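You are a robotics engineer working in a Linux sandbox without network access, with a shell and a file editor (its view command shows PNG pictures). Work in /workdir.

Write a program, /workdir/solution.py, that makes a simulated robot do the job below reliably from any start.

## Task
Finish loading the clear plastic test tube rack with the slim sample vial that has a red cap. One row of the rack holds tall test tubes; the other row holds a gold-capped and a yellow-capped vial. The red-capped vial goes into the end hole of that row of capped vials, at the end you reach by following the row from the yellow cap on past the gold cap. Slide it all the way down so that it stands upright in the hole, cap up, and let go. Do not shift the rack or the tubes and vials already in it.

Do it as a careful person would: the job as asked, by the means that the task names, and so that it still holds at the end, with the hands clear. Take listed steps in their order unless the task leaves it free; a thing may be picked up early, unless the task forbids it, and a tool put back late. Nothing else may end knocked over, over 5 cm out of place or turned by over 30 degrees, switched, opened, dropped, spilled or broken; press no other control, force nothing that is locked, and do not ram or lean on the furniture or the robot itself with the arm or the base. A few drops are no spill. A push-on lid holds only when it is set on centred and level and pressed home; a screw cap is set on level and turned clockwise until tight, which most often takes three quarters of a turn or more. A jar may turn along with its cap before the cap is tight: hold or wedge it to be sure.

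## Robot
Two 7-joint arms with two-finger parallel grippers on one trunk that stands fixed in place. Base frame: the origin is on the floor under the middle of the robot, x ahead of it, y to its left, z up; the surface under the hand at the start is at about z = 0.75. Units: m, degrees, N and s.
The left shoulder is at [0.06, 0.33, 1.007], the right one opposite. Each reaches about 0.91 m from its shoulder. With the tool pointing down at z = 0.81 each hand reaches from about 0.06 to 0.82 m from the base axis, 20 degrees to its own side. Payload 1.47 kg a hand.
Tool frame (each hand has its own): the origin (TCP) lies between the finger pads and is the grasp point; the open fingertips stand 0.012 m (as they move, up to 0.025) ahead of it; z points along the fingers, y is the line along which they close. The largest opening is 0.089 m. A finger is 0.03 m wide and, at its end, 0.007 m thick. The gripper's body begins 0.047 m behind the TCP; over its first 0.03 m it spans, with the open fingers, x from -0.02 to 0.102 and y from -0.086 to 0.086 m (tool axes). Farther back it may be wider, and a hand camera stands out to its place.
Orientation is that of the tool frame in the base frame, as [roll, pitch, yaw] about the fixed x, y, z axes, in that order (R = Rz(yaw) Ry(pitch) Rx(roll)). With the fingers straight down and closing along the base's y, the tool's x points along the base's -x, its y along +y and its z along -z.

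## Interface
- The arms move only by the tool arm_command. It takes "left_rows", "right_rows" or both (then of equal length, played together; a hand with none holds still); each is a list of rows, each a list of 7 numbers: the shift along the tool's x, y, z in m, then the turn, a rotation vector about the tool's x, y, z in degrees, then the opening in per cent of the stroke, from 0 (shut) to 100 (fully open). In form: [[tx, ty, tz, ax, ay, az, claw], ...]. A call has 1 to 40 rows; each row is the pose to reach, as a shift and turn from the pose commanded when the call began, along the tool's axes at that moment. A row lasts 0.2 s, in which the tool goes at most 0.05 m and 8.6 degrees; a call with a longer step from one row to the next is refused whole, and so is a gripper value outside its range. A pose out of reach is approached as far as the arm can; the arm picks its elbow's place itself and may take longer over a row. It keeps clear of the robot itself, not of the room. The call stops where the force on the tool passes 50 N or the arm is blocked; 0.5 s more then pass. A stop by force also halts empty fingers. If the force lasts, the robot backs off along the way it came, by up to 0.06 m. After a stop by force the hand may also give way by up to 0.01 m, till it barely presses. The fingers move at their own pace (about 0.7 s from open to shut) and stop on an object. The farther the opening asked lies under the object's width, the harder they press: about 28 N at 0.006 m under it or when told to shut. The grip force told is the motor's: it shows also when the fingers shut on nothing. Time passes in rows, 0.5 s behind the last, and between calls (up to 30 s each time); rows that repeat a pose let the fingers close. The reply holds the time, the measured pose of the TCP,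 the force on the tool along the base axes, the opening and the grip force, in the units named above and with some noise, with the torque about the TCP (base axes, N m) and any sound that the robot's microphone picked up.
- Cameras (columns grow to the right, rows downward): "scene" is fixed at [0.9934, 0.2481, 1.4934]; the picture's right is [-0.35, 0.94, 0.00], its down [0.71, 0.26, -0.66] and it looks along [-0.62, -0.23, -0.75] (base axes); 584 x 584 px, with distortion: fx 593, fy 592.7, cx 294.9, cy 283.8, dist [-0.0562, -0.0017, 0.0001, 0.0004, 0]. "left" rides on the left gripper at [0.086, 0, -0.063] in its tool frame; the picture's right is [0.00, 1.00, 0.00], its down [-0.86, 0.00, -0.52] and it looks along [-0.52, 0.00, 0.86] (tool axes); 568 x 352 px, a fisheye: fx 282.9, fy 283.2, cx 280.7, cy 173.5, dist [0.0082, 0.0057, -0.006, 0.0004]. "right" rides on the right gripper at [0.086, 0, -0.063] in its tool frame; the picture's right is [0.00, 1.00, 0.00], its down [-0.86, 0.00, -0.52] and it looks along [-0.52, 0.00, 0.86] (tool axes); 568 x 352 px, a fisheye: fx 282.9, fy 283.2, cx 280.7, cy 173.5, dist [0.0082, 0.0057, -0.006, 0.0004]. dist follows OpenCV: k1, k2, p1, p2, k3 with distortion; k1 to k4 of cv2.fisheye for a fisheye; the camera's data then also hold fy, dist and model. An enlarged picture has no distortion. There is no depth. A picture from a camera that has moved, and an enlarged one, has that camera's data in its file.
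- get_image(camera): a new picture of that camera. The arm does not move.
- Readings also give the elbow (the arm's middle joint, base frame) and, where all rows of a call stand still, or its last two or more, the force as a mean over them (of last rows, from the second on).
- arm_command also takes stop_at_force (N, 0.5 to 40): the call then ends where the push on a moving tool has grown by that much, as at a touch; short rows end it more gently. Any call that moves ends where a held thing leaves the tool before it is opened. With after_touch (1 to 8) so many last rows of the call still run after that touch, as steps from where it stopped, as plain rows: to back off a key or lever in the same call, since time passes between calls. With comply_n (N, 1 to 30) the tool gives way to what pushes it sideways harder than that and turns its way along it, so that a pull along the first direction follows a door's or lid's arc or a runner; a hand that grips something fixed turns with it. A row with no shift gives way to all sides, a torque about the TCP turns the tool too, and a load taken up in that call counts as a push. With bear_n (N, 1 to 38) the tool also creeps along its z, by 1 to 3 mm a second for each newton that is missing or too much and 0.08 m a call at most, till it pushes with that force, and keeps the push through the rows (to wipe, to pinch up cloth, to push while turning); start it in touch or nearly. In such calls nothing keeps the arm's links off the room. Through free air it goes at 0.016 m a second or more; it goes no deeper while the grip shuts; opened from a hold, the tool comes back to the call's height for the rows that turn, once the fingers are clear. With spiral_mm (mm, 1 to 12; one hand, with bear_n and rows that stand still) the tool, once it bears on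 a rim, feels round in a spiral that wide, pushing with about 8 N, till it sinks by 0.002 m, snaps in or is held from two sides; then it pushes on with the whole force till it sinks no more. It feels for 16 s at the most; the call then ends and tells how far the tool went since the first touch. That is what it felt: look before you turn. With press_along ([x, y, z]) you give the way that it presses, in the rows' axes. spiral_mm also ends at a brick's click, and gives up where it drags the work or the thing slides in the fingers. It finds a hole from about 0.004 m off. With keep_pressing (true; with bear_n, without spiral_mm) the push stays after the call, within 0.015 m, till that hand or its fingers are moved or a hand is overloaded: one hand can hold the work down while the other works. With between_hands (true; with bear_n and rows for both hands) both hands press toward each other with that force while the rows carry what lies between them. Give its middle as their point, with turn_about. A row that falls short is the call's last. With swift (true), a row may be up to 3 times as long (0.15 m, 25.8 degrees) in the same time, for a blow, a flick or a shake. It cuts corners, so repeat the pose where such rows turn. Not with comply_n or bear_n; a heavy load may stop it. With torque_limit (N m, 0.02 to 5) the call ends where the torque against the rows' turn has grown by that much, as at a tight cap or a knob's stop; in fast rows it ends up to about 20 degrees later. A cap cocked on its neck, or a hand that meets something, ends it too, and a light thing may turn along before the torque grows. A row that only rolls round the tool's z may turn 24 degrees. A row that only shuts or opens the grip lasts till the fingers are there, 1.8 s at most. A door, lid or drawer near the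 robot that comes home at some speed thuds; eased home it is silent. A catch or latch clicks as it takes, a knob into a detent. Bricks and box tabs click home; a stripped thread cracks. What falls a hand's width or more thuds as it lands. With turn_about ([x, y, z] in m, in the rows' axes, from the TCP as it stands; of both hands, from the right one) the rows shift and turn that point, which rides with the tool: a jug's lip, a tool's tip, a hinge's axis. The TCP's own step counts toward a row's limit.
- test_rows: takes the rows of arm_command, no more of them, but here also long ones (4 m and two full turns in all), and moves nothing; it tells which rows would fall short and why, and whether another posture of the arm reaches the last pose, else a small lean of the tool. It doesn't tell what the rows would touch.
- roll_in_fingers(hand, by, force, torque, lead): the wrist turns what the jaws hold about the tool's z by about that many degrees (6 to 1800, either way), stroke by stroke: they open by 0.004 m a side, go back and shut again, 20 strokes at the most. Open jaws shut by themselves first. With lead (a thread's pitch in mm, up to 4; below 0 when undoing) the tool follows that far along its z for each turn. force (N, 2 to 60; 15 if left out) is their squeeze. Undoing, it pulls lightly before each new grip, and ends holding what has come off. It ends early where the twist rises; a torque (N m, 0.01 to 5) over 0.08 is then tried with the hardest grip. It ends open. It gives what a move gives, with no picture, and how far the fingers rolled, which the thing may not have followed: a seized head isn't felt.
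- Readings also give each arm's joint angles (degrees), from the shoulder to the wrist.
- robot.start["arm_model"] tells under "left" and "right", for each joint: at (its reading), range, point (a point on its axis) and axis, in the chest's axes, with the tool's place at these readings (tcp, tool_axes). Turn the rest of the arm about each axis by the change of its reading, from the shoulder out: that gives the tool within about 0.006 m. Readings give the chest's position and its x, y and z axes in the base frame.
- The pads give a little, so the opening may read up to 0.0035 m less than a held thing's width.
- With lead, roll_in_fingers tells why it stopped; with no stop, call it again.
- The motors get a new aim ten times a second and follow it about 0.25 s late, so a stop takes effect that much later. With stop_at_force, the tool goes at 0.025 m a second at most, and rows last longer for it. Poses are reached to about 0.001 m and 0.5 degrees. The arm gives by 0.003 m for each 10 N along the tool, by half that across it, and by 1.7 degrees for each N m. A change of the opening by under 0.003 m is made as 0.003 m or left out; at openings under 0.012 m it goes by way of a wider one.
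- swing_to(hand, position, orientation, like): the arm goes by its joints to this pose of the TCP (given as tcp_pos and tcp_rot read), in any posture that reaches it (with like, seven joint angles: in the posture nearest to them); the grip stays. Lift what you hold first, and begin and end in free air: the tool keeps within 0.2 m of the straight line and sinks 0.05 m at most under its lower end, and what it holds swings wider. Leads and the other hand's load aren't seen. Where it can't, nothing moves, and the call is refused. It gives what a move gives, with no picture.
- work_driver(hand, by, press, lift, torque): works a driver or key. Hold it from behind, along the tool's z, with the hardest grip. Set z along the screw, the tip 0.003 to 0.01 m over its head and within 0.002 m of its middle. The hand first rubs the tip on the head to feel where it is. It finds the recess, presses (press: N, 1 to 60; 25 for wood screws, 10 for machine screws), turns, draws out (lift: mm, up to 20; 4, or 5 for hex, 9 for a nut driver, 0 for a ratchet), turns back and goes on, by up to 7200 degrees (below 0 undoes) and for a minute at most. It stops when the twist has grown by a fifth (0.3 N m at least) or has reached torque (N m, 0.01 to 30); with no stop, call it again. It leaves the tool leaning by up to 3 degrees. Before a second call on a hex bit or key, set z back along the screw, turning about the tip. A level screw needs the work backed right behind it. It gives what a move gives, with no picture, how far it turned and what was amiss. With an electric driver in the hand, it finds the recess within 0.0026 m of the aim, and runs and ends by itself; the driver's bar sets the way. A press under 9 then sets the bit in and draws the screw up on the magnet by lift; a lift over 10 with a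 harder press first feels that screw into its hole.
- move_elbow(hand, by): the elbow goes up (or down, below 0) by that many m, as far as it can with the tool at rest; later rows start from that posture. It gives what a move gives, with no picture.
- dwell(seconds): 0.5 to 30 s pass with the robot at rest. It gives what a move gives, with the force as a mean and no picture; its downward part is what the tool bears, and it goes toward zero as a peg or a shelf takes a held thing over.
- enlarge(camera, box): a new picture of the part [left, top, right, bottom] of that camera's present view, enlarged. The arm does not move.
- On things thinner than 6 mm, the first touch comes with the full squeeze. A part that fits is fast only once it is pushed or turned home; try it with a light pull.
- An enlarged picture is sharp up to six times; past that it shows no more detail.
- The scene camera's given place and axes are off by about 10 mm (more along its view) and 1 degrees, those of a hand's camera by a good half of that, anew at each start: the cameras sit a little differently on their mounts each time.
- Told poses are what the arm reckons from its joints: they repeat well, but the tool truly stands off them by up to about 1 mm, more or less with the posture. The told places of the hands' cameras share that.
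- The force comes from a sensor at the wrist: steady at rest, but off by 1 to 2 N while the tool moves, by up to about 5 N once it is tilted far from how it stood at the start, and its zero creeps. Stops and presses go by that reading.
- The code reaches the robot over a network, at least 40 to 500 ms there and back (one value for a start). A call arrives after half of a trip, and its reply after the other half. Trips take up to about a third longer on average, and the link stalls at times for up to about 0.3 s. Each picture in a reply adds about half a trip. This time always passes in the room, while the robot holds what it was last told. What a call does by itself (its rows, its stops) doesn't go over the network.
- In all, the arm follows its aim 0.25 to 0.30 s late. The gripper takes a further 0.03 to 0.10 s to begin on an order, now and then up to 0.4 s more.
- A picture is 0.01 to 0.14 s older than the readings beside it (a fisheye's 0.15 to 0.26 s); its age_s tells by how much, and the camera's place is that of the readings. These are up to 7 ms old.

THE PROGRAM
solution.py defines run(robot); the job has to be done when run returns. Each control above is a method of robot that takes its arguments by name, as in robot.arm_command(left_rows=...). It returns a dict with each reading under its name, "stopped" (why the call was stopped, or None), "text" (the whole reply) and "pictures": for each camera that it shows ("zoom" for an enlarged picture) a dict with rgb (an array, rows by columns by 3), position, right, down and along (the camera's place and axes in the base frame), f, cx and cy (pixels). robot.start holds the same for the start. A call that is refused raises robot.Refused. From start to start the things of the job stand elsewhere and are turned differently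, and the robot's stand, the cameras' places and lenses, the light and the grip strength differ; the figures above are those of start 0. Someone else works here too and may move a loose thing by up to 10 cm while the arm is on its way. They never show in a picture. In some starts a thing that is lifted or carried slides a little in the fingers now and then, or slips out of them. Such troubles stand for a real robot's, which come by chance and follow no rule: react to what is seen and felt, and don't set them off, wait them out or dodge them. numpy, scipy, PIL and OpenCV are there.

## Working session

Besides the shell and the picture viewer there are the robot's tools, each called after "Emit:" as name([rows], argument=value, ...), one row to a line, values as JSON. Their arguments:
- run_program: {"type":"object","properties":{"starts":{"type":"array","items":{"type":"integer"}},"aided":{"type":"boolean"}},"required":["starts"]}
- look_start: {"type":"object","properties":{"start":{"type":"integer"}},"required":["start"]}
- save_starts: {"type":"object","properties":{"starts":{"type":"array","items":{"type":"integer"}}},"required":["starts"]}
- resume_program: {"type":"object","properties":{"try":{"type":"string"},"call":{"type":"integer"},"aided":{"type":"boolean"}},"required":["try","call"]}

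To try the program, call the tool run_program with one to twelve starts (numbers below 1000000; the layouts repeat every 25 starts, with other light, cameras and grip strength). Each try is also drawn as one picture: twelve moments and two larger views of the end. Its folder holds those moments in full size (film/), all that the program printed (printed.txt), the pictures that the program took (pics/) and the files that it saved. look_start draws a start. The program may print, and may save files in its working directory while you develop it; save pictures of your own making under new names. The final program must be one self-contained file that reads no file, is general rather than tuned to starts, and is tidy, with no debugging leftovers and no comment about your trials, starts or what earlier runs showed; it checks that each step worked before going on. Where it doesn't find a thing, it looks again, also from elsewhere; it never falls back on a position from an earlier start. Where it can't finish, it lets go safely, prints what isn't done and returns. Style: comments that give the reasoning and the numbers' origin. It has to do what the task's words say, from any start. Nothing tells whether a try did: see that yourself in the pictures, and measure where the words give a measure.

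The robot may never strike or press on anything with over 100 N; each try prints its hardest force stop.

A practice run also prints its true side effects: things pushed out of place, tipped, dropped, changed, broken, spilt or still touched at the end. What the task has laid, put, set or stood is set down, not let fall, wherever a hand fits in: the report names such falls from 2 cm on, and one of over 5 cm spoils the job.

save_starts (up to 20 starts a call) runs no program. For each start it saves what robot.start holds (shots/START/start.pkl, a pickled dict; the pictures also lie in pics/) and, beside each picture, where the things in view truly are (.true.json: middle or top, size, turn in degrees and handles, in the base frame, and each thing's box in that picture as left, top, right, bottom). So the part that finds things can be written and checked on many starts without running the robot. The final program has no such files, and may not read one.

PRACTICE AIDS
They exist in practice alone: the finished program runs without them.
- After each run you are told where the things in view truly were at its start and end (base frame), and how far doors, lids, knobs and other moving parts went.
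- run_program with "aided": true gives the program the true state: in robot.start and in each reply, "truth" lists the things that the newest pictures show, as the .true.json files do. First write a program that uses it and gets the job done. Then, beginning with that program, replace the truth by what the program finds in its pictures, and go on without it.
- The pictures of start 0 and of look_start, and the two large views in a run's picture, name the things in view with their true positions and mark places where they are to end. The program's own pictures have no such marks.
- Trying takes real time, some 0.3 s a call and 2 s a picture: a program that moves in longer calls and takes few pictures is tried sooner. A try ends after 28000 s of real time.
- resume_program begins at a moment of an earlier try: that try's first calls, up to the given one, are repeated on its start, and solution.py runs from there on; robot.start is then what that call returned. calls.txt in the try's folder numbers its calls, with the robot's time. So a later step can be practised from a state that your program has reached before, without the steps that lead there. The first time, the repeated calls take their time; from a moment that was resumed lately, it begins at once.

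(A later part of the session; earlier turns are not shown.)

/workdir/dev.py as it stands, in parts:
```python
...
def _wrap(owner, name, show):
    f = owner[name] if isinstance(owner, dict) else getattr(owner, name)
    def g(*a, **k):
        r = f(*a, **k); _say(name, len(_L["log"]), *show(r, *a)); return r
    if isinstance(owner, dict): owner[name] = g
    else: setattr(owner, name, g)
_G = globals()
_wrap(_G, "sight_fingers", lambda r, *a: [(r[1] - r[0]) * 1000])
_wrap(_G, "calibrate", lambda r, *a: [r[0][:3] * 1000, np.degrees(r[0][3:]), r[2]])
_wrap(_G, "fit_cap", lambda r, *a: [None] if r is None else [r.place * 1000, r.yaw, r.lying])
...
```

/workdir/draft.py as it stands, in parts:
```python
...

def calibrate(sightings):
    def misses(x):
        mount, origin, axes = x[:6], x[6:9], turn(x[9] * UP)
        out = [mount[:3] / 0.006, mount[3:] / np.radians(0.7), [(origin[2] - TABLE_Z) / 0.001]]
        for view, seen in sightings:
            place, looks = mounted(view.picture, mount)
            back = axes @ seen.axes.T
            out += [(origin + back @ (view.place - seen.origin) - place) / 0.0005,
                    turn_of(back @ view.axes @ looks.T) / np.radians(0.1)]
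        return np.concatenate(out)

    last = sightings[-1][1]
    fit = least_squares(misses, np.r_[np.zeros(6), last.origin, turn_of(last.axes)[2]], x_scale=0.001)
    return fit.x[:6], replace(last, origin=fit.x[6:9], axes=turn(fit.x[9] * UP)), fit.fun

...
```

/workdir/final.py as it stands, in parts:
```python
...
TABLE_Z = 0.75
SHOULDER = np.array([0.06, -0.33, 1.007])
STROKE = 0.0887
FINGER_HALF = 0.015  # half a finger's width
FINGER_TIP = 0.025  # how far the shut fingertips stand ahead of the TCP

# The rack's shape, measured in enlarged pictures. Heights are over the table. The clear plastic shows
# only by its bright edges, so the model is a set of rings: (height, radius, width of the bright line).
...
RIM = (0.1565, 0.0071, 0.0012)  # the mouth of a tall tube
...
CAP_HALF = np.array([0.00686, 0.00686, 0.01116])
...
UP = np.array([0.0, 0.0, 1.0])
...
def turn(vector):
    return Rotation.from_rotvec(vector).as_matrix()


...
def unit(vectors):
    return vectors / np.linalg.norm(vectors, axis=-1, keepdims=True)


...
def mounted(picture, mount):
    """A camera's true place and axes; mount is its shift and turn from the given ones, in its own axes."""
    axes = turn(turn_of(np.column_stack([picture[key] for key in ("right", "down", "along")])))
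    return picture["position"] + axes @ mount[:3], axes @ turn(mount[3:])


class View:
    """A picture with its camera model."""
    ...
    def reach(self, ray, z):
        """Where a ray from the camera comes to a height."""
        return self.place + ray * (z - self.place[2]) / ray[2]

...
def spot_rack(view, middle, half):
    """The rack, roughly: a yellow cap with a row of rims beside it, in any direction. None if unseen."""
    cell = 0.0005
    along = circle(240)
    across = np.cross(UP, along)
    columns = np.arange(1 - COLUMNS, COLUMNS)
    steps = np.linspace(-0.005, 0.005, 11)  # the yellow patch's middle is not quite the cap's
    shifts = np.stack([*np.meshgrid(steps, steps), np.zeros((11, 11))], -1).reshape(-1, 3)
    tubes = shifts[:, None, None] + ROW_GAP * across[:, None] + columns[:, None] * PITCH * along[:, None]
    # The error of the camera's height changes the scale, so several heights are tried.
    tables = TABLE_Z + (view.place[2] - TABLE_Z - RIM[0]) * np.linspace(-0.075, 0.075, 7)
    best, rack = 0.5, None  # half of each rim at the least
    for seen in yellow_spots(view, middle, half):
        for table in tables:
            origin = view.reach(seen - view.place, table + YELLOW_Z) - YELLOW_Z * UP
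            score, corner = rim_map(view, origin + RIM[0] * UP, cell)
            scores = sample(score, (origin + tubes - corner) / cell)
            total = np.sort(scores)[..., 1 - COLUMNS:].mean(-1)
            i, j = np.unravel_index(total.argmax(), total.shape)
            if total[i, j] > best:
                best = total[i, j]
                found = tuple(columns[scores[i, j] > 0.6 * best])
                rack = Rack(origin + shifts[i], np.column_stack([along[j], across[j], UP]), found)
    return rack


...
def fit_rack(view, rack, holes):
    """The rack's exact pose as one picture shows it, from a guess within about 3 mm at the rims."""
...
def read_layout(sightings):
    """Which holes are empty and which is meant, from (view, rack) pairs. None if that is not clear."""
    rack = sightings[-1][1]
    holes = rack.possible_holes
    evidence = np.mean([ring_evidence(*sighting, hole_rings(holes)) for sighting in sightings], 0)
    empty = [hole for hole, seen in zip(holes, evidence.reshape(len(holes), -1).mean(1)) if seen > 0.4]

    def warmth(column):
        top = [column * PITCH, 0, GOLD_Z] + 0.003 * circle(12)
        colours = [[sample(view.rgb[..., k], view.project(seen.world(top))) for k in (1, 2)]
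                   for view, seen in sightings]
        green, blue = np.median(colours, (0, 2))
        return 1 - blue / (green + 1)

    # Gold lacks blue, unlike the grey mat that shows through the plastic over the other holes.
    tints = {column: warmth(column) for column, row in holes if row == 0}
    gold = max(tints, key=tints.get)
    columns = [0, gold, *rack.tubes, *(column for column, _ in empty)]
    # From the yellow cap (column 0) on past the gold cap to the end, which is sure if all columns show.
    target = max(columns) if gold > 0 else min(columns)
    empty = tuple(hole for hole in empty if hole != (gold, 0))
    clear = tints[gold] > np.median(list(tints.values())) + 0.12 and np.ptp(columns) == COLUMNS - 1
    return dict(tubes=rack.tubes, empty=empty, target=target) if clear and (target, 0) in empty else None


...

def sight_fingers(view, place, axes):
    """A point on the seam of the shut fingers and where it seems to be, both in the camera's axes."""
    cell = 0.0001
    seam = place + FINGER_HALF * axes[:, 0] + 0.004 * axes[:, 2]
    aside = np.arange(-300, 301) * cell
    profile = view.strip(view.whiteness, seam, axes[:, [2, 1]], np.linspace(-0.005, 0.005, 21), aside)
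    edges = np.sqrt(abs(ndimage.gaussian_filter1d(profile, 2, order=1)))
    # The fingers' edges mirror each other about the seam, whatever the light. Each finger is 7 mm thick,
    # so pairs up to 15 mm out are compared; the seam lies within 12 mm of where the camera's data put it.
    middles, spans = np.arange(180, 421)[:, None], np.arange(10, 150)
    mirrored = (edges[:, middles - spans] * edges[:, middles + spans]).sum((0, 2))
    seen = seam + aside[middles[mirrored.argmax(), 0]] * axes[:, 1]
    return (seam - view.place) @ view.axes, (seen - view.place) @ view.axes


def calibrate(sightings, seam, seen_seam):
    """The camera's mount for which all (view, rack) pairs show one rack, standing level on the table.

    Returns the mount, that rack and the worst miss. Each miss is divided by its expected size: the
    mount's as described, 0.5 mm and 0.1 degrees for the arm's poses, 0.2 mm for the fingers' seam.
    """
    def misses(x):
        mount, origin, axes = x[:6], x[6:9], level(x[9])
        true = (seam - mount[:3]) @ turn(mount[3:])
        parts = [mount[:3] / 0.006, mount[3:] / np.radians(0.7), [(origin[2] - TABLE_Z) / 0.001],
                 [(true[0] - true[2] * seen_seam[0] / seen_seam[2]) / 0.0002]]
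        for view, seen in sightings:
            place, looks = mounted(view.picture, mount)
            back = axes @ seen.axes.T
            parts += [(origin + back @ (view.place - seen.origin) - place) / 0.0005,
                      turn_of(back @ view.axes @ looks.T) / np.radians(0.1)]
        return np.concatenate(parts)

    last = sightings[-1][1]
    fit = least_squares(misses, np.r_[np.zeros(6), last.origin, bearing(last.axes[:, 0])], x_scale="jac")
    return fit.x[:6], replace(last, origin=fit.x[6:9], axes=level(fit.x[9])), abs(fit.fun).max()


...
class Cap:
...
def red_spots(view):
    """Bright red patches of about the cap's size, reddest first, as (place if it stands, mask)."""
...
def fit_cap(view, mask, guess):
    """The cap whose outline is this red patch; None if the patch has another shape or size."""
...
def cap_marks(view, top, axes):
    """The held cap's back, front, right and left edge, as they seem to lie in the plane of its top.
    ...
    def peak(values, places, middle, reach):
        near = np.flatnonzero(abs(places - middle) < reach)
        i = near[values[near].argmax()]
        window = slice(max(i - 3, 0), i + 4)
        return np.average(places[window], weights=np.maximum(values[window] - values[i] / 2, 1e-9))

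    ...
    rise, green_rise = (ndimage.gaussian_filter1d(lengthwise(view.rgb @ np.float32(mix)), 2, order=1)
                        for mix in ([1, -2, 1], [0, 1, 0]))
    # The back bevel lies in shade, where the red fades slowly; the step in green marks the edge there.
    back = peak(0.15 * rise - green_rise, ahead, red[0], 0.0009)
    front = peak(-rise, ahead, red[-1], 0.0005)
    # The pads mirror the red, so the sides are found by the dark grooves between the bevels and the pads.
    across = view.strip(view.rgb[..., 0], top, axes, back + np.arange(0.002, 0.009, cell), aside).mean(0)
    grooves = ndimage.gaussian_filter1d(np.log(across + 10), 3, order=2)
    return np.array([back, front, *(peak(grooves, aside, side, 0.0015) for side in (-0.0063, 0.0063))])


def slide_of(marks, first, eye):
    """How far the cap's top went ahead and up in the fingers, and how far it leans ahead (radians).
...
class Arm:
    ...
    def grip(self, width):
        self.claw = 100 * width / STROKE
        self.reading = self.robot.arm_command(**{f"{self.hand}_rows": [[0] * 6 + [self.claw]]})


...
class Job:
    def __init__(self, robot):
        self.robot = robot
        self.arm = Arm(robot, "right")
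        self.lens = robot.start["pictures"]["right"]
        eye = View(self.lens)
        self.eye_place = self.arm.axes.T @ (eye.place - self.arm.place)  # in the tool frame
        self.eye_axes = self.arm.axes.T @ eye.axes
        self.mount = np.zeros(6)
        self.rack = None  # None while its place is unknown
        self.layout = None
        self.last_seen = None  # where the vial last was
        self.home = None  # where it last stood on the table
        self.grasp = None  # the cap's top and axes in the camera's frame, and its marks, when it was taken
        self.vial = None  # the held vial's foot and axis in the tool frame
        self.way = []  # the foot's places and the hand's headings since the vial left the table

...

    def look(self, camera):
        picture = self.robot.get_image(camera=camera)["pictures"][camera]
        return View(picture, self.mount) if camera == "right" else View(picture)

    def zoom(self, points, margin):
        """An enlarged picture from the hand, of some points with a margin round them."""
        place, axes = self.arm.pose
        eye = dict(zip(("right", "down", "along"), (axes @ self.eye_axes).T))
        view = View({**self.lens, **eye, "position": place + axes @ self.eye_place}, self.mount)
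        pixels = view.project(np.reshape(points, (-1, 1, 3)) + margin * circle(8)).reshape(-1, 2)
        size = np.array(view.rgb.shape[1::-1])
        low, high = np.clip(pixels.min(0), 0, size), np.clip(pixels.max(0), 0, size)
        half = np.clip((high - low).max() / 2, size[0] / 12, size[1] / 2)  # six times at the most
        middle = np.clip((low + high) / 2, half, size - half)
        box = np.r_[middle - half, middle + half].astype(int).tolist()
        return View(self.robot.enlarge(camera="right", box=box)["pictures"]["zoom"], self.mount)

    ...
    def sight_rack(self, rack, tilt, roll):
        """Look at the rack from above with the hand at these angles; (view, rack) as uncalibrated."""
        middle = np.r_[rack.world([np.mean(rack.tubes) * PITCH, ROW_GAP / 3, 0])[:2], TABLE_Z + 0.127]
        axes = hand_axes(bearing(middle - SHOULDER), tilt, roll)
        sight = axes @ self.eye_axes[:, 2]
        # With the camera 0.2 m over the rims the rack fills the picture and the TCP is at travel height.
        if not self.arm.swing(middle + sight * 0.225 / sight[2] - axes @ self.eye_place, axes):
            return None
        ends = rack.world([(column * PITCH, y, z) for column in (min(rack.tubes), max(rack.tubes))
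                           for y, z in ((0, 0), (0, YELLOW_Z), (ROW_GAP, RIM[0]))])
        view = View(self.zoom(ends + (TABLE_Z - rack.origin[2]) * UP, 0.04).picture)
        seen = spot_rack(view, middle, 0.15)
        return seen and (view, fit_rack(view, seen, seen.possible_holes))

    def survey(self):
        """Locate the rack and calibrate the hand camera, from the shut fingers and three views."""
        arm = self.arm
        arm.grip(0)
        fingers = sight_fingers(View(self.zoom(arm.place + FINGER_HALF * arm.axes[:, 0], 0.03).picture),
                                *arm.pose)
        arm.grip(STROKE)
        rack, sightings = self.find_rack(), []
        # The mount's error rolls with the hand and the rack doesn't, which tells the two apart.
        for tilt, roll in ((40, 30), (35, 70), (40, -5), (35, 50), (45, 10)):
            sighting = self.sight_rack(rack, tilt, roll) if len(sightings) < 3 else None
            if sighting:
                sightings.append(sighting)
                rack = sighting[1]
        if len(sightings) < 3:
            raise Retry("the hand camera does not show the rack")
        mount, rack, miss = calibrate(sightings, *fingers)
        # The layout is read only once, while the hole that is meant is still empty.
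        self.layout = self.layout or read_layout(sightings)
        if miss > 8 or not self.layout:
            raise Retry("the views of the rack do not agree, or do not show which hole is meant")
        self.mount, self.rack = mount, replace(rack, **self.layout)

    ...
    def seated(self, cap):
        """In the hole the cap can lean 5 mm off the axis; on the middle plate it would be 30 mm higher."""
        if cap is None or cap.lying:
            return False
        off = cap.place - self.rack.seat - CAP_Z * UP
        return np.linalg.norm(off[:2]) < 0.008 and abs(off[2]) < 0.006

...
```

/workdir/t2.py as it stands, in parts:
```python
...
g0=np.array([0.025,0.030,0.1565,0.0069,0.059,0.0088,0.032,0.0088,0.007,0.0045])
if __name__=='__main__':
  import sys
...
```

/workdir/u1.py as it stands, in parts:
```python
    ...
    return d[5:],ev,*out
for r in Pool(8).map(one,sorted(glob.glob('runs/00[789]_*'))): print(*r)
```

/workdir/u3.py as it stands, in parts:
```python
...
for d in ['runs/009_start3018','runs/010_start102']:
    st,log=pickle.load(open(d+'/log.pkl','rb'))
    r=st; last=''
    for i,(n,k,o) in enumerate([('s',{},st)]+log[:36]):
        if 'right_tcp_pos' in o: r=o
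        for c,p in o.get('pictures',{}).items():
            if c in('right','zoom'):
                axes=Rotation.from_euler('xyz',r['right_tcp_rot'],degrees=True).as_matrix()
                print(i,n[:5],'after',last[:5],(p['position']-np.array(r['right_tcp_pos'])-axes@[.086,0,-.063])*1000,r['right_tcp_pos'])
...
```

```bash
cd /workdir && python - <<'E'
import re
s=open('final.py').read()
a=s.index('def sight_fingers'); b=s.index('def calibrate')
s=s[:a]+s[b:]
s=s.replace('def calibrate(sightings, seam, seen_seam):','def calibrate(sightings):')
s=s.replace("""mount's as described, 0.5 mm and 0.1 degrees for the arm's poses, 0.2 mm for the fingers' seam.""","""mount's as described, 1 mm for the table's height, 0.5 mm and 0.1 degrees for the arm's poses.""")
s=s.replace("""        true = (seam - mount[:3]) @ turn(mount[3:])
        parts = [mount[:3] / 0.006, mount[3:] / np.radians(0.7), [(origin[2] - TABLE_Z) / 0.001],
                 [(true[0] - true[2] * seen_seam[0] / seen_seam[2]) / 0.0002]]
""","""        parts = [mount[:3] / 0.006, mount[3:] / np.radians(0.7), [(origin[2] - TABLE_Z) / 0.001]]
""")
s=s.replace("""    return np.array([back, front, *(peak(grooves, aside, side, 0.0015) for side in (-0.0063, 0.0063))])
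""","""    # They are sought as a pair, since the pads' outer edges, 1.5 mm farther out, are dark lines too.
    right, left = aside[:, None], aside[None]
    fits = (abs(left - right - 0.0126) < 0.0012) & (abs(left + right) < 0.005)
    pairs = np.minimum(grooves[:, None], grooves[None]) * fits
    sides = aside[list(np.unravel_index(pairs.argmax(), pairs.shape))]
    return np.array([back, front, *(peak(grooves, aside, side, 0.0002) for side in sides)])
""")
open('final.py','w').write(s)
E
cat > u4.py <<'E'
import pickle,glob,sys,os
from final import *
from multiprocessing import Pool
np.set_printoptions(precision=2,suppress=True,linewidth=200)
EYE=np.array([.086,0,-.063])
def load(d):
    st,log=pickle.load(open(d+'/log.pkl','rb')); r=st; Z=[]
    for n,k,o in log:
        if 'right_tcp_pos' in o: r=o
        if n=='enlarge':
            Z.append((o['pictures']['zoom'],np.array(r['right_tcp_pos']),Rotation.from_euler('xyz',r['right_tcp_rot'],degrees=True).as_matrix(),r))
    return Z
def tie(z): return {**z[0],'position':z[1]+z[2]@EYE}
def one(d):
    Z=load(d); S=[];S2=[]
    for z in Z[:3]:
        v=View(z[0]); seen=spot_rack(v,v.reach(v.axes[:,2],0.84),0.15)
        r=fit_rack(v,seen,seen.possible_holes); S.append((v,r))
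        v2=View(tie(z)); S2.append((v2,replace(r,origin=r.origin+v2.place-v.place)))
    m1,r1,e1=calibrate(S); m2,r2,e2=calibrate(S2)
    return d,(m1,e1,m2,e2,replace(r2,**read_layout(S2)))
if __name__=='__main__':
    pickle.dump(dict(Pool(2).map(one,sorted(glob.glob('runs/00[789]_*')))),open('C.pkl','wb'))
E
cat > u5.py <<'E'
from u4 import *
C=pickle.load(open('C.pkl','rb'))
for d,(m1,e1,m2,e2,rack) in C.items():
    Z=load(d); out=[]
    z=Z[6]; v=View(tie(z),m2); pl,mask=red_spots(v)[0]; cap=fit_cap(v,mask,pl)
    z=Z[7]; v=View(tie(z),m2); left=-z[2][:,1]; ahead=unit(np.cross(left,UP)); axes=np.column_stack([ahead,left,np.cross(ahead,left)])
    top=cap.place+CAP_HALF[2]*UP; first=cap_marks(v,top,axes)
    lat=(top-z[1])@left+first[2:].mean()
    g=(top-v.place)@v.axes, v.axes.T@axes
    for i in (8,9,12,13):
        v=View(tie(Z[i]),m2); t,a=v.place+v.axes@g[0],v.axes@g[1]
        mk=cap_marks(v,t,a); out+=[(mk-first)*1000]; sl=slide_of(mk,first,((v.place-t)@a)[[0,2]])
    print(d[9:],round(e1,1),round(e2,1),'z',round(cap.place[2]*1000,1),'lat',round(lat*1000,1),first*1000,np.abs(out).max(0),sl*[1000,1000,57.3])
E
python u4.py && python u5.py
```

```text
multiprocessing.pool.RemoteTraceback: 
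"""
Traceback (most recent call last):
  File "/workdir/u4.py", line 21, in one
    return d,(m1,e1,m2,e2,replace(r2,**read_layout(S2)))
                          ~~~~~~~^^^^^^^^^^^^^^^^^^^^^^
TypeError: dataclasses.replace() argument after ** must be a mapping, not NoneType
"""

The above exception was the direct cause of the following exception:

Traceback (most recent call last):
  File "/workdir/u4.py", line 23, in <module>
    pickle.dump(dict(Pool(2).map(one,sorted(glob.glob('runs/00[789]_*')))),open('C.pkl','wb'))
                     ~~~~~~~~~~~^^^^^^^^^^^^^^^^^^^^^^^^^^^^^^^^^^^^^^^^^
TypeError: dataclasses.replace() argument after ** must be a mapping, not NoneType
```

```bash
cd /workdir && cat > u6.py <<'E'
from u4 import *
def one(d):
    Z=load(d); S=[]
    for z in Z[:3]:
        v=View(tie(z)); seen=spot_rack(v,v.reach(v.axes[:,2],0.84),0.15)
        S.append((v.picture,fit_rack(v,seen,seen.possible_holes)))
    return d,S
pickle.dump(dict(Pool(2).map(one,sorted(glob.glob('runs/00[789]_*')))),open('S.pkl','wb'))
for d,S in pickle.load(open('S.pkl','rb')).items():
    S=[(View(p),r) for p,r in S]
    if read_layout(S) is None or any(len(r.tubes)!=5 for _,r in S): print(d,[list(map(int,r.tubes)) for _,r in S],read_layout(S) is None)
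E
python u6.py
```

```text
multiprocessing.pool.RemoteTraceback: 
"""
Traceback (most recent call last):
  File "/workdir/u6.py", line 6, in one
    S.append((v.picture,fit_rack(v,seen,seen.possible_holes)))
                                        ^^^^^^^^^^^^^^^^^^^
AttributeError: 'NoneType' object has no attribute 'possible_holes'
"""

The above exception was the direct cause of the following exception:

Traceback (most recent call last):
  File "/workdir/u6.py", line 8, in <module>
    pickle.dump(dict(Pool(2).map(one,sorted(glob.glob('runs/00[789]_*')))),open('S.pkl','wb'))
                     ~~~~~~~~~~~^^^^^^^^^^^^^^^^^^^^^^^^^^^^^^^^^^^^^^^^^
AttributeError: 'NoneType' object has no attribute 'possible_holes'
```

```bash
cd /workdir && cat > u6.py <<'E'
from u4 import *
import final,inspect
src=inspect.getsource(final.spot_rack).replace('best, rack = 0.5','best, rack = 0.1').replace('return rack','return rack,best,scores_best').replace('best = total[i, j]','best = total[i, j]; scores_best=(scores[i,j][1:7],table,shifts[i])')
exec(src)
def one(d):
    Z=load(d); S=[]
    for k,z in enumerate(Z[:3]):
        v=View(tie(z)); seen,best,sb=spot_rack(v,v.reach(v.axes[:,2],0.84),0.15)
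        if best<0.75 or len(seen.tubes)!=5: print(d,k,round(best,2),list(map(int,seen.tubes)),sb[0],round(sb[1],3),sb[2]*1000,flush=True)
        S.append((v.picture,fit_rack(v,seen,seen.possible_holes)))
    return d,S
pickle.dump(dict(Pool(2).map(one,sorted(glob.glob('runs/00[789]_*')))),open('S.pkl','wb'))
for d,S in pickle.load(open('S.pkl','rb')).items():
    S=[(View(p),r) for p,r in S]
    if read_layout(S) is None: print(d,'NOLAYOUT')
E
python u6.py
```

```text
runs/008_start107 0 0.64 [-3, -2, -1, 0, 1] [0.11 0.52 0.87 0.73 0.51 0.57] 0.765 [-1.  0.  0.]
runs/008_start107 2 0.49 [-2, -1, 0] [ 0.01  0.17  0.67  0.81  0.78 -0.08] 0.765 [-2. -1.  0.]
runs/008_start105 2 0.82 [-3, -2, -1, 0] [0.03 0.92 0.94 0.87 0.88 0.46] 0.755 [-2.  0.  0.]
runs/008_start106 2 0.81 [-3, -2, -1, 0] [0.05 0.89 0.97 0.85 0.84 0.47] 0.75 [-1.  0.  0.]
runs/008_start110 2 0.78 [-3, -2, -1, 0] [0.07 0.92 0.81 0.9  0.82 0.47] 0.76 [-1. -1.  0.]
runs/009_start1014 2 0.79 [-3, -2, -1, 0] [-0.    0.88  0.93  0.79  0.9   0.44] 0.74 [-1. -2.  0.]
runs/009_start3018 2 0.78 [-3, -2, -1, 0] [0.03 0.87 0.89 0.84 0.87 0.4 ] 0.76 [-1. -2.  0.]
runs/009_start5020 2 0.77 [-3, -2, -1, 0] [0.01 0.9  0.82 0.9  0.8  0.43] 0.76 [-1. -1.  0.]
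runs/008_start105 NOLAYOUT
runs/008_start106 NOLAYOUT
runs/008_start107 NOLAYOUT
runs/008_start110 NOLAYOUT
runs/009_start1014 NOLAYOUT
runs/009_start3018 NOLAYOUT
runs/009_start5020 NOLAYOUT
```

```bash
cd /workdir && python - <<'E'
s=open('final.py').read()
s=s.replace("""    # The error of the camera's height changes the scale, so several heights are tried.
    tables = TABLE_Z + (view.place[2] - TABLE_Z - RIM[0]) * np.linspace(-0.075, 0.075, 7)""","""    # The camera's height may be off by 3 cm in 20, which changes the scale, so several are tried.
    tables = TABLE_Z + (view.place[2] - TABLE_Z - RIM[0]) * np.linspace(-0.15, 0.15, 13)""")
s=s.replace("""    rack = sightings[-1][1]
    holes = rack.possible_holes""","""    tubes = tuple(sorted({column for _, seen in sightings for column in seen.tubes}))
    holes = replace(sightings[0][1], tubes=tubes).possible_holes""")
s=s.replace("columns = [0, gold, *rack.tubes, *(column for column, _ in empty)]","columns = [0, gold, *tubes, *(column for column, _ in empty)]")
s=s.replace("return dict(tubes=rack.tubes, empty=empty","return dict(tubes=tubes, empty=empty")
open('final.py','w').write(s)
E
python u4.py && python u5.py
```

```text
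start22 1.1 0.8 z 829.7 lat -0.6 [-6.48  9.59 -7.66  5.24] [0.07 0.07 0.09 0.07] [0. 0. 0.]
start3 1.2 1.1 z 828.4 lat -0.0 [-6.46 10.45 -5.31  7.45] [0.24 0.02 0.03 0.12] [-0.07  0.61 -0.44]
start9 2.3 2.4 z 829.4 lat -0.5 [-6.47 10.66 -6.96  5.86] [0.01 0.02 0.07 0.03] [0. 0. 0.]
start100 1.4 1.5 z 829.7 lat 0.2 [-6.07 11.29 -6.63  6.17] [0.04 0.01 0.05 0.01] [0. 0. 0.]
start101 1.5 1.4 z 829.2 lat -0.4 [-6.3  10.4  -7.44  5.28] [0.09 0.08 0.08 0.06] [0. 0. 0.]
start102 0.8 0.9 z 829.7 lat 0.0 [-6.74 11.13 -4.49  8.3 ] [0.16 0.07 0.08 0.22] [0.01 0.44 0.02]
start104 1.9 1.9 z 829.9 lat -1.2 [-6.57 10.44 -8.65  4.22] [0.05 0.02 0.02 0.01] [0. 0. 0.]
start105 1.2 1.2 z 829.7 lat -0.3 [-6.49  9.39 -6.24  6.55] [0.02 0.05 0.14 0.12] [0. 0. 0.]
start106 0.8 0.9 z 828.9 lat 0.1 [-6.52  9.8  -6.91  5.9 ] [0.06 0.05 0.1  0.07] [0. 0. 0.]
start107 3.4 3.5 z 830.2 lat 0.1 [-6.35 11.66 -6.49  6.24] [0.08 0.03 0.09 0.05] [0. 0. 0.]
start108 3.2 1.8 z 829.7 lat -2.6 [-6.59  9.95 -7.77  3.94] [0.08 0.06 0.53 1.51] [0. 0. 0.]
start110 2.5 1.9 z 830.4 lat -9.0 [ -6.4    9.88 -10.98 -10.98] [ 0.06  0.03  2.65 14.46] [0. 0. 0.]
start111 1.4 1.4 z 828.8 lat -0.3 [-6.57 10.61 -8.24  4.48] [0.02 0.01 0.02 0.06] [0. 0. 0.]
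start112 1.9 2.0 z 829.2 lat -0.7 [-6.55  9.41 -5.92  6.88] [0.11 0.05 0.02 0.03] [0. 0. 0.]
start113 0.8 0.8 z 828.7 lat 0.2 [-6.28 11.11 -4.36  8.49] [0.03 0.01 0.08 0.2 ] [0. 0. 0.]
start1014 1.2 1.2 z 827.5 lat -0.6 [-6.62  9.88 -8.2   4.47] [0.42 0.07 0.09 0.05] [-0.27  0.69 -0.85]
start2016 0.8 1.5 z 829.5 lat 0.1 [-6.57 10.05 -5.8   6.99] [0.04 0.06 0.06 0.13] [0. 0. 0.]
start3018 1.7 1.8 z 829.0 lat 0.4 [-6.45 10.51 -6.87  5.95] [0.02 0.01 0.03 0.03] [0. 0. 0.]
start4019 1.0 0.7 z 828.8 lat -0.8 [-6.41 10.51 -9.01  3.79] [0.06 0.04 0.02 0.18] [0. 0. 0.]
start5020 2.0 2.0 z 830.0 lat -0.1 [-6.56  9.26 -5.79  7.04] [0.13 0.09 0.04 0.05] [0.13 0.01 0.06]
start6021 1.4 1.4 z 829.9 lat -1.3 [-6.36 10.38 -9.25  3.96] [0.05 0.03 0.7  0.05] [0. 0. 0.]
start77023 0.8 0.8 z 829.8 lat -0.4 [-6.49 10.72 -7.11  5.7 ] [0.14 0.1  0.06 0.04] [ 0.06 -0.2  -0.03]
start880024 0.7 0.8 z 829.8 lat -0.2 [-6.39 10.7  -8.84  4.2 ] [0.04 0.03 0.44 0.07] [0. 0. 0.]
```

```bash
cd /workdir && python - <<'E'
s=open('final.py').read()
def rep(a,b):
    global s
    assert s.count(a)==1,(s.count(a),a)
    s=s.replace(a,b)
rep("""STROKE = 0.0887
""","""EYE = np.array([0.086, 0.0, -0.063])  # the hand camera's place in the tool frame
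STROKE = 0.0887
""")
rep("""        eye = View(self.lens)
        self.eye_place = self.arm.axes.T @ (eye.place - self.arm.place)  # in the tool frame
        self.eye_axes = self.arm.axes.T @ eye.axes
""","""        self.eye_axes = self.arm.axes.T @ View(self.lens).axes  # in the tool frame
""")
rep("""    def look(self, camera):
        picture = self.robot.get_image(camera=camera)["pictures"][camera]
        return View(picture, self.mount) if camera == "right" else View(picture)
""","""    def hand_view(self, picture):
        \"\"\"A picture's told place can be 2 mm off the told TCP, which the fingers go by: tie it to that.\"\"\"
        place, axes = self.arm.pose
        return View({**picture, "position": place + axes @ EYE}, self.mount)

    def look(self, camera):
        picture = self.robot.get_image(camera=camera)["pictures"][camera]
        return self.hand_view(picture) if camera == "right" else View(picture)
""")
rep("""        place, axes = self.arm.pose
        eye = dict(zip(("right", "down", "along"), (axes @ self.eye_axes).T))
        view = View({**self.lens, **eye, "position": place + axes @ self.eye_place}, self.mount)
""","""        eye = dict(zip(("right", "down", "along"), (self.arm.axes @ self.eye_axes).T))
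        view = self.hand_view({**self.lens, **eye})
""")
rep("""return View(self.robot.enlarge(camera="right", box=box)["pictures"]["zoom"], self.mount)""","""return self.hand_view(self.robot.enlarge(camera="right", box=box)["pictures"]["zoom"])""")
rep("axes @ self.eye_place, axes)","axes @ EYE, axes)")
rep("""        \"\"\"Locate the rack and calibrate the hand camera, from the shut fingers and three views.\"\"\"
        arm = self.arm
        arm.grip(0)
        fingers = sight_fingers(View(self.zoom(arm.place + FINGER_HALF * arm.axes[:, 0], 0.03).picture),
                                *arm.pose)
        arm.grip(STROKE)
""","""        \"\"\"Locate the rack and calibrate the hand camera on it, from three views.\"\"\"
        self.arm.grip(STROKE)  # wide open, the fingers stay out of the picture's middle
""")
rep("calibrate(sightings, *fingers)","calibrate(sightings)")
rep("if miss > 8 or","if miss > 6 or")
rep("abs(off[2]) < 0.006","abs(off[2]) < 0.008")
open('final.py','w').write(s)
d=open('dev.py').read()
d=d.replace('''_wrap(_G, "sight_fingers", lambda r, *a: [(r[1] - r[0]) * 1000])\n''','')
open('dev.py','w').write(d)
E
cat final.py dev.py > solution.py && python -c "import solution"
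cat > sumr.py <<'E'
import sys,glob,re
import numpy as np
for d in sorted(glob.glob(sys.argv[1])):
    L=open(d+'/notes.txt').read().splitlines()
    num=lambda l:[float(x) for x in re.findall(r'-?\d+\.?\d*',l.split(' ',2)[2])]
    g=lambda n:[l for l in L if l.startswith(n+' ')]
    cal=[round(num(l)[-1],1) for l in g('calibrate')]
    mk=[num(l) for l in g('cap_marks') if 'None' not in l]
    sl=np.array([num(l) for l in g('slide_of')] or [[0,0,0]])
    print(d[5:],'cal',cal,'lat',round((mk[0][2]+mk[0][3])/2,1) if mk else None,'w',[round(m[3]-m[2],1) for m in mk[1:]],'sl',sl[abs(sl).sum(1).argmax()].round(1).tolist(),'low',[np.round(num(l),1).tolist() for l in g('lower')],'seat',np.round(num(g('seated')[-1]),1).tolist() if g('seated') else None,'REF' if any('REFUSED' in l for l in L) else '')
E
```

```text
(no output)
```

Emit:
run_program(starts=[1014,107,108,110,102,200])

```text
start 1014: the program ran to its end; ended at 69 s after 42 calls; force stops 0; side effects: none; picture: runs/011_start1014/film.png
truly, at the start (base frame, m): red-capped sample vial middle [0.388, -0.066, 0.789], turned -154.0 degrees; front left rack hole top [0.774, -0.01, 0.757], turned 86.0 degrees; square sample cap middle [0.388, -0.066, 0.831], turned -154.0 degrees; test tube middle [0.753, 0.117, 0.832], turned 90.0 degrees; test tube middle [0.752, 0.092, 0.832], turned 90.0 degrees; test tube middle [0.75, 0.067, 0.832], turned 90.0 degrees; test tube middle [0.748, 0.042, 0.832], turned 90.0 degrees; test tube middle [0.746, 0.017, 0.832], turned 90.0 degrees; toner cap middle [0.751, -0.314, 0.918], turned 178.0 degrees; square sample cap middle [0.781, 0.09, 0.842], turned 86.0 degrees; wide sample cap middle [0.777, 0.04, 0.82], turned 90.0 degrees; white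 wiping cloth middle [0.625, 0.37, 0.754], its own corners [[0.688, 0.314, 0.754], [0.67, 0.442, 0.754], [0.561, 0.427, 0.754], [0.579, 0.298, 0.755]], 100% lying open; test tube rack middle [0.763, 0.054, 0.786], turned 86.0 degrees; large storage basket middle [0.626, 0.432, 0.83], turned 89.0 degrees; yellow-capped sample vial middle [0.781, 0.09, 0.798], turned 86.0 degrees; gold-capped sample vial middle [0.777, 0.04, 0.787], turned 90.0 degrees
truly, at the end (base frame, m): red-capped sample vial middle [0.775, -0.009, 0.796], turned -45.0 degrees; front left rack hole top [0.774, -0.01, 0.757], turned 86.0 degrees; square sample cap middle [0.775, -0.009, 0.838], turned -45.0 degrees; test tube middle [0.746, 0.017, 0.832], turned 90.0 degrees; dropper cap middle [0.797, -0.05, 0.806], turned 125.0 degrees; test tube middle [0.748, 0.042, 0.832], turned 90.0 degrees; dropper cap middle [0.816, -0.015, 0.804], turned 120.0 degrees; wide sample cap middle [0.777, 0.04, 0.82], turned 90.0 degrees; test tube middle [0.75, 0.067, 0.832], turned 90.0 degrees; square sample cap middle [0.781, 0.09, 0.842], turned 86.0 degrees; test tube middle [0.752, 0.092, 0.832], turned 90.0 degrees; test tube middle [0.753, 0.117, 0.832], turned 90.0 degrees; dropper bottle middle [0.797, -0.05, 0.785], turned 125.0 degrees; gold-capped sample vial middle [0.777, 0.04, 0.787], turned 90.0 degrees; dropper bottle middle [0.816, -0.015, 0.783], turned 120.0 degrees; test tube rack middle [0.763, 0.054, 0.786], turned 86.0 degrees
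Done: the red-capped vial stands in the end hole, and the rack is where it was.

start 107: the program ran to its end; ended at 71 s after 42 calls; force stops 0; side effects: none; picture: runs/011_start107/film.png
truly, at the start (base frame, m): red-capped sample vial middle [0.529, -0.05, 0.789], turned 0.0 degrees; front left rack hole top [0.774, 0.04, 0.757], turned 86.0 degrees; square sample cap middle [0.529, -0.05, 0.831], turned 0.0 degrees; test tube middle [0.752, 0.142, 0.832], turned 90.0 degrees; test tube middle [0.75, 0.117, 0.832], turned 90.0 degrees; test tube middle [0.753, 0.167, 0.832], turned 90.0 degrees; test tube middle [0.748, 0.092, 0.832], turned 90.0 degrees; test tube middle [0.746, 0.067, 0.832], turned 90.0 degrees; square sample cap middle [0.781, 0.14, 0.842], turned 86.0 degrees; wide sample cap middle [0.777, 0.09, 0.82], turned 90.0 degrees; test tube rack middle [0.763, 0.104, 0.786], turned 86.0 degrees; yellow-capped sample vial middle [0.781, 0.14, 0.798], turned 86.0 degrees; white wiping cloth middle [0.625, 0.42, 0.754], its own corners [[0.688, 0.364, 0.754], [0.67, 0.492, 0.754], [0.561, 0.477, 0.754], [0.579, 0.348, 0.755]], 100% lying open; gold-capped sample vial middle [0.777, 0.09, 0.787], turned 90.0 degrees; large storage basket middle [0.626, 0.482, 0.83], turned 89.0 degrees; toner cap middle [0.751, -0.264, 0.918], turned 178.0 degrees
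truly, at the end (base frame, m): red-capped sample vial middle [0.774, 0.041, 0.796], turned 45.0 degrees; front left rack hole top [0.774, 0.04, 0.757], turned 86.0 degrees; square sample cap middle [0.774, 0.041, 0.838], turned 45.0 degrees; test tube middle [0.746, 0.067, 0.832], turned 90.0 degrees; dropper cap middle [0.797, 0.0, 0.806], turned 125.0 degrees; test tube middle [0.748, 0.092, 0.832], turned 90.0 degrees; dropper cap middle [0.816, 0.035, 0.804], turned 120.0 degrees; wide sample cap middle [0.777, 0.09, 0.82], turned 90.0 degrees; test tube middle [0.75, 0.117, 0.832], turned 90.0 degrees; square sample cap middle [0.781, 0.14, 0.842], turned 86.0 degrees; test tube middle [0.752, 0.142, 0.832], turned 90.0 degrees; test tube middle [0.753, 0.167, 0.832], turned 90.0 degrees; dropper bottle middle [0.797, 0.0, 0.785], turned 125.0 degrees; gold-capped sample vial middle [0.777, 0.09, 0.787], turned 90.0 degrees; dropper bottle middle [0.816, 0.035, 0.783], turned 120.0 degrees; test tube rack middle [0.763, 0.104, 0.786], turned 86.0 degrees
Done: the red-capped vial stands in the end hole, and the rack is where it was.

start 108: the program ran to its end; ended at 66 s after 42 calls; force stops 0; side effects: none; picture: runs/011_start108/film.png
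truly, at the start (base frame, m): red-capped sample vial middle [0.449, -0.041, 0.789], turned -85.0 degrees; front left rack hole top [0.724, 0.04, 0.757], turned 86.0 degrees; square sample cap middle [0.449, -0.041, 0.831], turned -85.0 degrees; test tube middle [0.702, 0.142, 0.832], turned 90.0 degrees; test tube middle [0.703, 0.167, 0.832], turned 90.0 degrees; test tube middle [0.7, 0.117, 0.832], turned 90.0 degrees; test tube middle [0.698, 0.092, 0.832], turned 90.0 degrees; test tube middle [0.696, 0.067, 0.832], turned 90.0 degrees; square sample cap middle [0.731, 0.14, 0.842], turned 86.0 degrees; wide sample cap middle [0.727, 0.09, 0.82], turned 90.0 degrees; test tube rack middle [0.713, 0.104, 0.786], turned 86.0 degrees; yellow-capped sample vial middle [0.731, 0.14, 0.798], turned 86.0 degrees; toner cap middle [0.701, -0.264, 0.918], turned 178.0 degrees; gold-capped sample vial middle [0.727, 0.09, 0.787], turned 90.0 degrees; white wiping cloth middle [0.575, 0.42, 0.754], its own corners [[0.638, 0.364, 0.754], [0.62, 0.492, 0.754], [0.511, 0.477, 0.754], [0.529, 0.348, 0.755]], 100% lying open; large storage basket middle [0.576, 0.482, 0.83], turned 89.0 degrees
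truly, at the end (base frame, m): red-capped sample vial middle [0.724, 0.041, 0.796], turned -45.0 degrees; front left rack hole top [0.724, 0.04, 0.757], turned 86.0 degrees; square sample cap middle [0.724, 0.041, 0.838], turned -45.0 degrees; test tube middle [0.696, 0.067, 0.832], turned 90.0 degrees; dropper cap middle [0.747, 0.0, 0.806], turned 125.0 degrees; test tube middle [0.698, 0.092, 0.832], turned 90.0 degrees; dropper cap middle [0.766, 0.035, 0.804], turned 120.0 degrees; wide sample cap middle [0.727, 0.09, 0.82], turned 90.0 degrees; test tube middle [0.7, 0.117, 0.832], turned 90.0 degrees; square sample cap middle [0.731, 0.14, 0.842], turned 86.0 degrees; test tube middle [0.702, 0.142, 0.832], turned 90.0 degrees; test tube middle [0.703, 0.167, 0.832], turned 90.0 degrees; dropper bottle middle [0.747, 0.0, 0.785], turned 125.0 degrees; gold-capped sample vial middle [0.727, 0.09, 0.787], turned 90.0 degrees; dropper bottle middle [0.766, 0.035, 0.783], turned 120.0 degrees; test tube rack middle [0.713, 0.104, 0.786], turned 86.0 degrees
Done: the red-capped vial stands in the end hole, and the rack is where it was.

start 110: the program ran to its end; ended at 71 s after 42 calls; force stops 0; side effects: none; picture: runs/011_start110/film.png
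truly, at the start (base frame, m): red-capped sample vial middle [0.532, -0.03, 0.789], turned -36.0 degrees; front left rack hole top [0.724, 0.04, 0.757], turned 86.0 degrees; square sample cap middle [0.532, -0.03, 0.831], turned -36.0 degrees; toner cap middle [0.701, -0.264, 0.918], turned 178.0 degrees; test tube middle [0.703, 0.167, 0.832], turned 90.0 degrees; large storage basket middle [0.576, 0.482, 0.83], turned 89.0 degrees; test tube middle [0.702, 0.142, 0.832], turned 90.0 degrees; white wiping cloth middle [0.575, 0.42, 0.754], its own corners [[0.638, 0.364, 0.754], [0.62, 0.492, 0.754], [0.511, 0.477, 0.754], [0.529, 0.348, 0.755]], 100% lying open; test tube middle [0.7, 0.117, 0.832], turned 90.0 degrees; square sample cap middle [0.731, 0.14, 0.842], turned 86.0 degrees; sample cap middle [0.55, 0.52, 0.818], turned 90.0 degrees; test tube middle [0.698, 0.092, 0.832], turned 90.0 degrees; slim glass vial middle [0.73, 0.346, 0.819], turned 88.0 degrees; slim glass vial middle [0.731, 0.365, 0.819], turned 88.0 degrees; test tube middle [0.696, 0.067, 0.832], turned 90.0 degrees; toner bottle middle [0.701, -0.264, 0.835], turned 178.0 degrees
truly, at the end (base frame, m): red-capped sample vial middle [0.724, 0.042, 0.796], turned 45.0 degrees; front left rack hole top [0.724, 0.04, 0.757], turned 86.0 degrees; square sample cap middle [0.724, 0.042, 0.838], turned 45.0 degrees; test tube middle [0.696, 0.067, 0.832], turned 90.0 degrees; dropper cap middle [0.747, 0.0, 0.806], turned 125.0 degrees; test tube middle [0.698, 0.092, 0.832], turned 90.0 degrees; dropper cap middle [0.766, 0.035, 0.804], turned 120.0 degrees; wide sample cap middle [0.727, 0.09, 0.82], turned 90.0 degrees; test tube middle [0.7, 0.117, 0.832], turned 90.0 degrees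; square sample cap middle [0.731, 0.14, 0.842], turned 86.0 degrees; test tube middle [0.702, 0.142, 0.832], turned 90.0 degrees; test tube middle [0.703, 0.167, 0.832], turned 90.0 degrees; dropper bottle middle [0.747, 0.0, 0.785], turned 125.0 degrees; gold-capped sample vial middle [0.727, 0.09, 0.787], turned 90.0 degrees; dropper bottle middle [0.766, 0.035, 0.783], turned 120.0 degrees; test tube rack middle [0.713, 0.104, 0.786], turned 86.0 degrees
Done: the red-capped vial stands in the end hole, and the rack is where it was.

start 102: the program ran to its end; ended at 70 s after 42 calls; force stops 0; side effects: none; picture: runs/011_start102/film.png
truly, at the start (base frame, m): red-capped sample vial middle [0.381, -0.04, 0.789], turned 136.0 degrees; front left rack hole top [0.724, 0.04, 0.757], turned 86.0 degrees; square sample cap middle [0.381, -0.04, 0.831], turned 136.0 degrees; test tube middle [0.703, 0.167, 0.832], turned 90.0 degrees; test tube middle [0.702, 0.142, 0.832], turned 90.0 degrees; test tube middle [0.7, 0.117, 0.832], turned 90.0 degrees; test tube middle [0.698, 0.092, 0.832], turned 90.0 degrees; test tube middle [0.696, 0.067, 0.832], turned 90.0 degrees; square sample cap middle [0.731, 0.14, 0.842], turned 86.0 degrees; wide sample cap middle [0.727, 0.09, 0.82], turned 90.0 degrees; test tube rack middle [0.713, 0.104, 0.786], turned 86.0 degrees; yellow-capped sample vial middle [0.731, 0.14, 0.798], turned 86.0 degrees; white wiping cloth middle [0.575, 0.42, 0.754], its own corners [[0.638, 0.364, 0.754], [0.62, 0.492, 0.754], [0.511, 0.477, 0.754], [0.529, 0.348, 0.755]], 100% lying open; gold-capped sample vial middle [0.727, 0.09, 0.787], turned 90.0 degrees; large storage basket middle [0.576, 0.482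, 0.83], turned 89.0 degrees; toner cap middle [0.701, -0.264, 0.918], turned 178.0 degrees
truly, at the end (base frame, m): red-capped sample vial middle [0.725, 0.04, 0.796], turned -135.0 degrees; front left rack hole top [0.724, 0.04, 0.757], turned 86.0 degrees; square sample cap middle [0.725, 0.04, 0.838], turned -135.0 degrees; test tube middle [0.696, 0.067, 0.832], turned 90.0 degrees; dropper cap middle [0.747, 0.0, 0.806], turned 125.0 degrees; test tube middle [0.698, 0.092, 0.832], turned 90.0 degrees; dropper cap middle [0.766, 0.035, 0.804], turned 120.0 degrees; wide sample cap middle [0.727, 0.09, 0.82], turned 90.0 degrees; test tube middle [0.7, 0.117, 0.832], turned 90.0 degrees; square sample cap middle [0.731, 0.14, 0.842], turned 86.0 degrees; test tube middle [0.702, 0.142, 0.832], turned 90.0 degrees; test tube middle [0.703, 0.167, 0.832], turned 90.0 degrees; dropper bottle middle [0.747, 0.0, 0.785], turned 125.0 degrees; gold-capped sample vial middle [0.727, 0.09, 0.787], turned 90.0 degrees; dropper bottle middle [0.766, 0.035, 0.783], turned 120.0 degrees; test tube rack middle [0.713, 0.104, 0.786], turned 86.0 degrees
Done: the red-capped vial stands in the end hole, and the rack is where it was.

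start 200: the program ran to its end; ended at 370 s after 239 calls; force stops 0; side effects: none; picture: runs/011_start200/film.png
truly, at the start (base frame, m): red-capped sample vial middle [0.569, -0.051, 0.789], turned -73.0 degrees; front left rack hole top [0.774, 0.04, 0.757], turned 86.0 degrees; square sample cap middle [0.569, -0.051, 0.831], turned -73.0 degrees; test tube middle [0.752, 0.142, 0.832], turned 90.0 degrees; test tube middle [0.75, 0.117, 0.832], turned 90.0 degrees; test tube middle [0.753, 0.167, 0.832], turned 90.0 degrees; test tube middle [0.748, 0.092, 0.832], turned 90.0 degrees; test tube middle [0.746, 0.067, 0.832], turned 90.0 degrees; square sample cap middle [0.781, 0.14, 0.842], turned 86.0 degrees; wide sample cap middle [0.777, 0.09, 0.82], turned 90.0 degrees; test tube rack middle [0.763, 0.104, 0.786], turned 86.0 degrees; yellow-capped sample vial middle [0.781, 0.14, 0.798], turned 86.0 degrees; toner cap middle [0.751, -0.264, 0.918], turned 178.0 degrees; gold-capped sample vial middle [0.777, 0.09, 0.787], turned 90.0 degrees; white wiping cloth middle [0.625, 0.42, 0.754], its own corners [[0.688, 0.364, 0.754], [0.67, 0.492, 0.754], [0.561, 0.477, 0.754], [0.579, 0.348, 0.755]], 100% lying open; large storage basket middle [0.626, 0.482, 0.83], turned 89.0 degrees
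truly, at the end (base frame, m): red-capped sample vial middle [0.569, -0.045, 0.789], turned -72.0 degrees; front left rack hole top [0.774, 0.04, 0.757], turned 86.0 degrees; square sample cap middle [0.569, -0.045, 0.831], turned -72.0 degrees; test tube middle [0.746, 0.067, 0.832], turned 90.0 degrees; test tube middle [0.748, 0.092, 0.832], turned 90.0 degrees; test tube middle [0.75, 0.117, 0.832], turned 90.0 degrees; dropper cap middle [0.797, 0.0, 0.806], turned 125.0 degrees; test tube middle [0.752, 0.142, 0.832], turned 90.0 degrees; flacon cap middle [0.733, -0.071, 0.764], turned 84.0 degrees; wide sample cap middle [0.777, 0.09, 0.82], turned 90.0 degrees; square sample cap middle [0.781, 0.14, 0.842], turned 86.0 degrees; test tube middle [0.753, 0.167, 0.832], turned 90.0 degrees; dropper cap middle [0.816, 0.035, 0.804], turned 120.0 degrees; test tube rack middle [0.763, 0.104, 0.786], turned 86.0 degrees; gold-capped sample vial middle [0.777, 0.09, 0.787], turned 90.0 degrees; dropper bottle middle [0.797, 0.0, 0.785], turned 125.0 degrees
Beginning again: the arm fell short of its aim.
Beginning again: the arm fell short of its aim.
Beginning again: the arm fell short of its aim.
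Beginning again: the arm fell short of its aim.
Beginning again: the arm fell short of its aim.
Beginning again: the arm fell short of its aim.
Beginning again: the arm fell short of its aim.
Beginning again: the arm fell short of its aim.
Beginning again: the arm fell short of its aim.
Beginning again: the arm fell short of its aim.
Not done: the red-capped vial is not in its hole; 10 attempts were not enough.
```

```bash
cd /workdir && python sumr.py 'runs/011_*'
```

```text
011_start1014 cal [1.3] lat 0.2 w [12.8, 13.2, 12.8, 12.8, 12.8] sl [0.6, 2.7, 0.6] low [[0.9, 0.0, -0.8]] seat [0.0, 2.0, -3.7] 
011_start102 cal [0.6] lat 0.3 w [12.8, 12.8, 12.8, 12.9, 12.9] sl [0.0, 0.0, 0.0] low [[0.6, -0.1, -1.0]] seat [0.8, 0.1, -3.2] 
011_start107 cal [3.5] lat 0.1 w [12.7, 12.7, 12.7, 12.7, 12.7] sl [0.0, 0.0, 0.0] low [[-0.1, 0.2, -0.0]] seat [-0.2, 0.2, -2.3] 
011_start108 cal [1.4] lat -0.9 w [12.8, 12.8, 12.7, 12.7, 12.7] sl [0.0, 0.0, 0.0] low [[0.8, 0.1, -0.3]] seat [0.8, 0.7, -2.8] 
011_start110 cal [1.7] lat -1.0 w [12.8, 12.8, 12.8, 12.8, 12.8] sl [0.0, 0.0, 0.0] low [[0.3, 0.7, -0.5]] seat [0.1, 0.9, -2.3] 
011_start200 cal [1.0] lat -0.6 w [12.8, 12.8, 12.8, 12.8, 12.8, 12.8, 12.8, 12.8, 12.8, 12.8, 12.8, 12.8, 12.8, 12.8, 12.8, 12.8, 12.8, 12.8, 12.8, 12.8, 12.8, 12.8, 12.8, 12.8, 12.8, 12.8, 12.8, 12.8, 12.8] sl [0.0, 0.0, 0.0] low [[0.2, 0.6, -0.1], [-1.0, 1.0, -0.4], [0.5, 1.0, -0.2], [0.5, 0.6, -0.3], [-0.4, 0.8, -0.5], [0.4, -0.1, -0.3], [0.4, 1.1, -0.4], [-0.6, 0.0, -0.3], [-0.8, 0.7, -0.4], [-0.7, 0.1, -0.3]] seat [-204.4, -84.5, -7.4] 
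```

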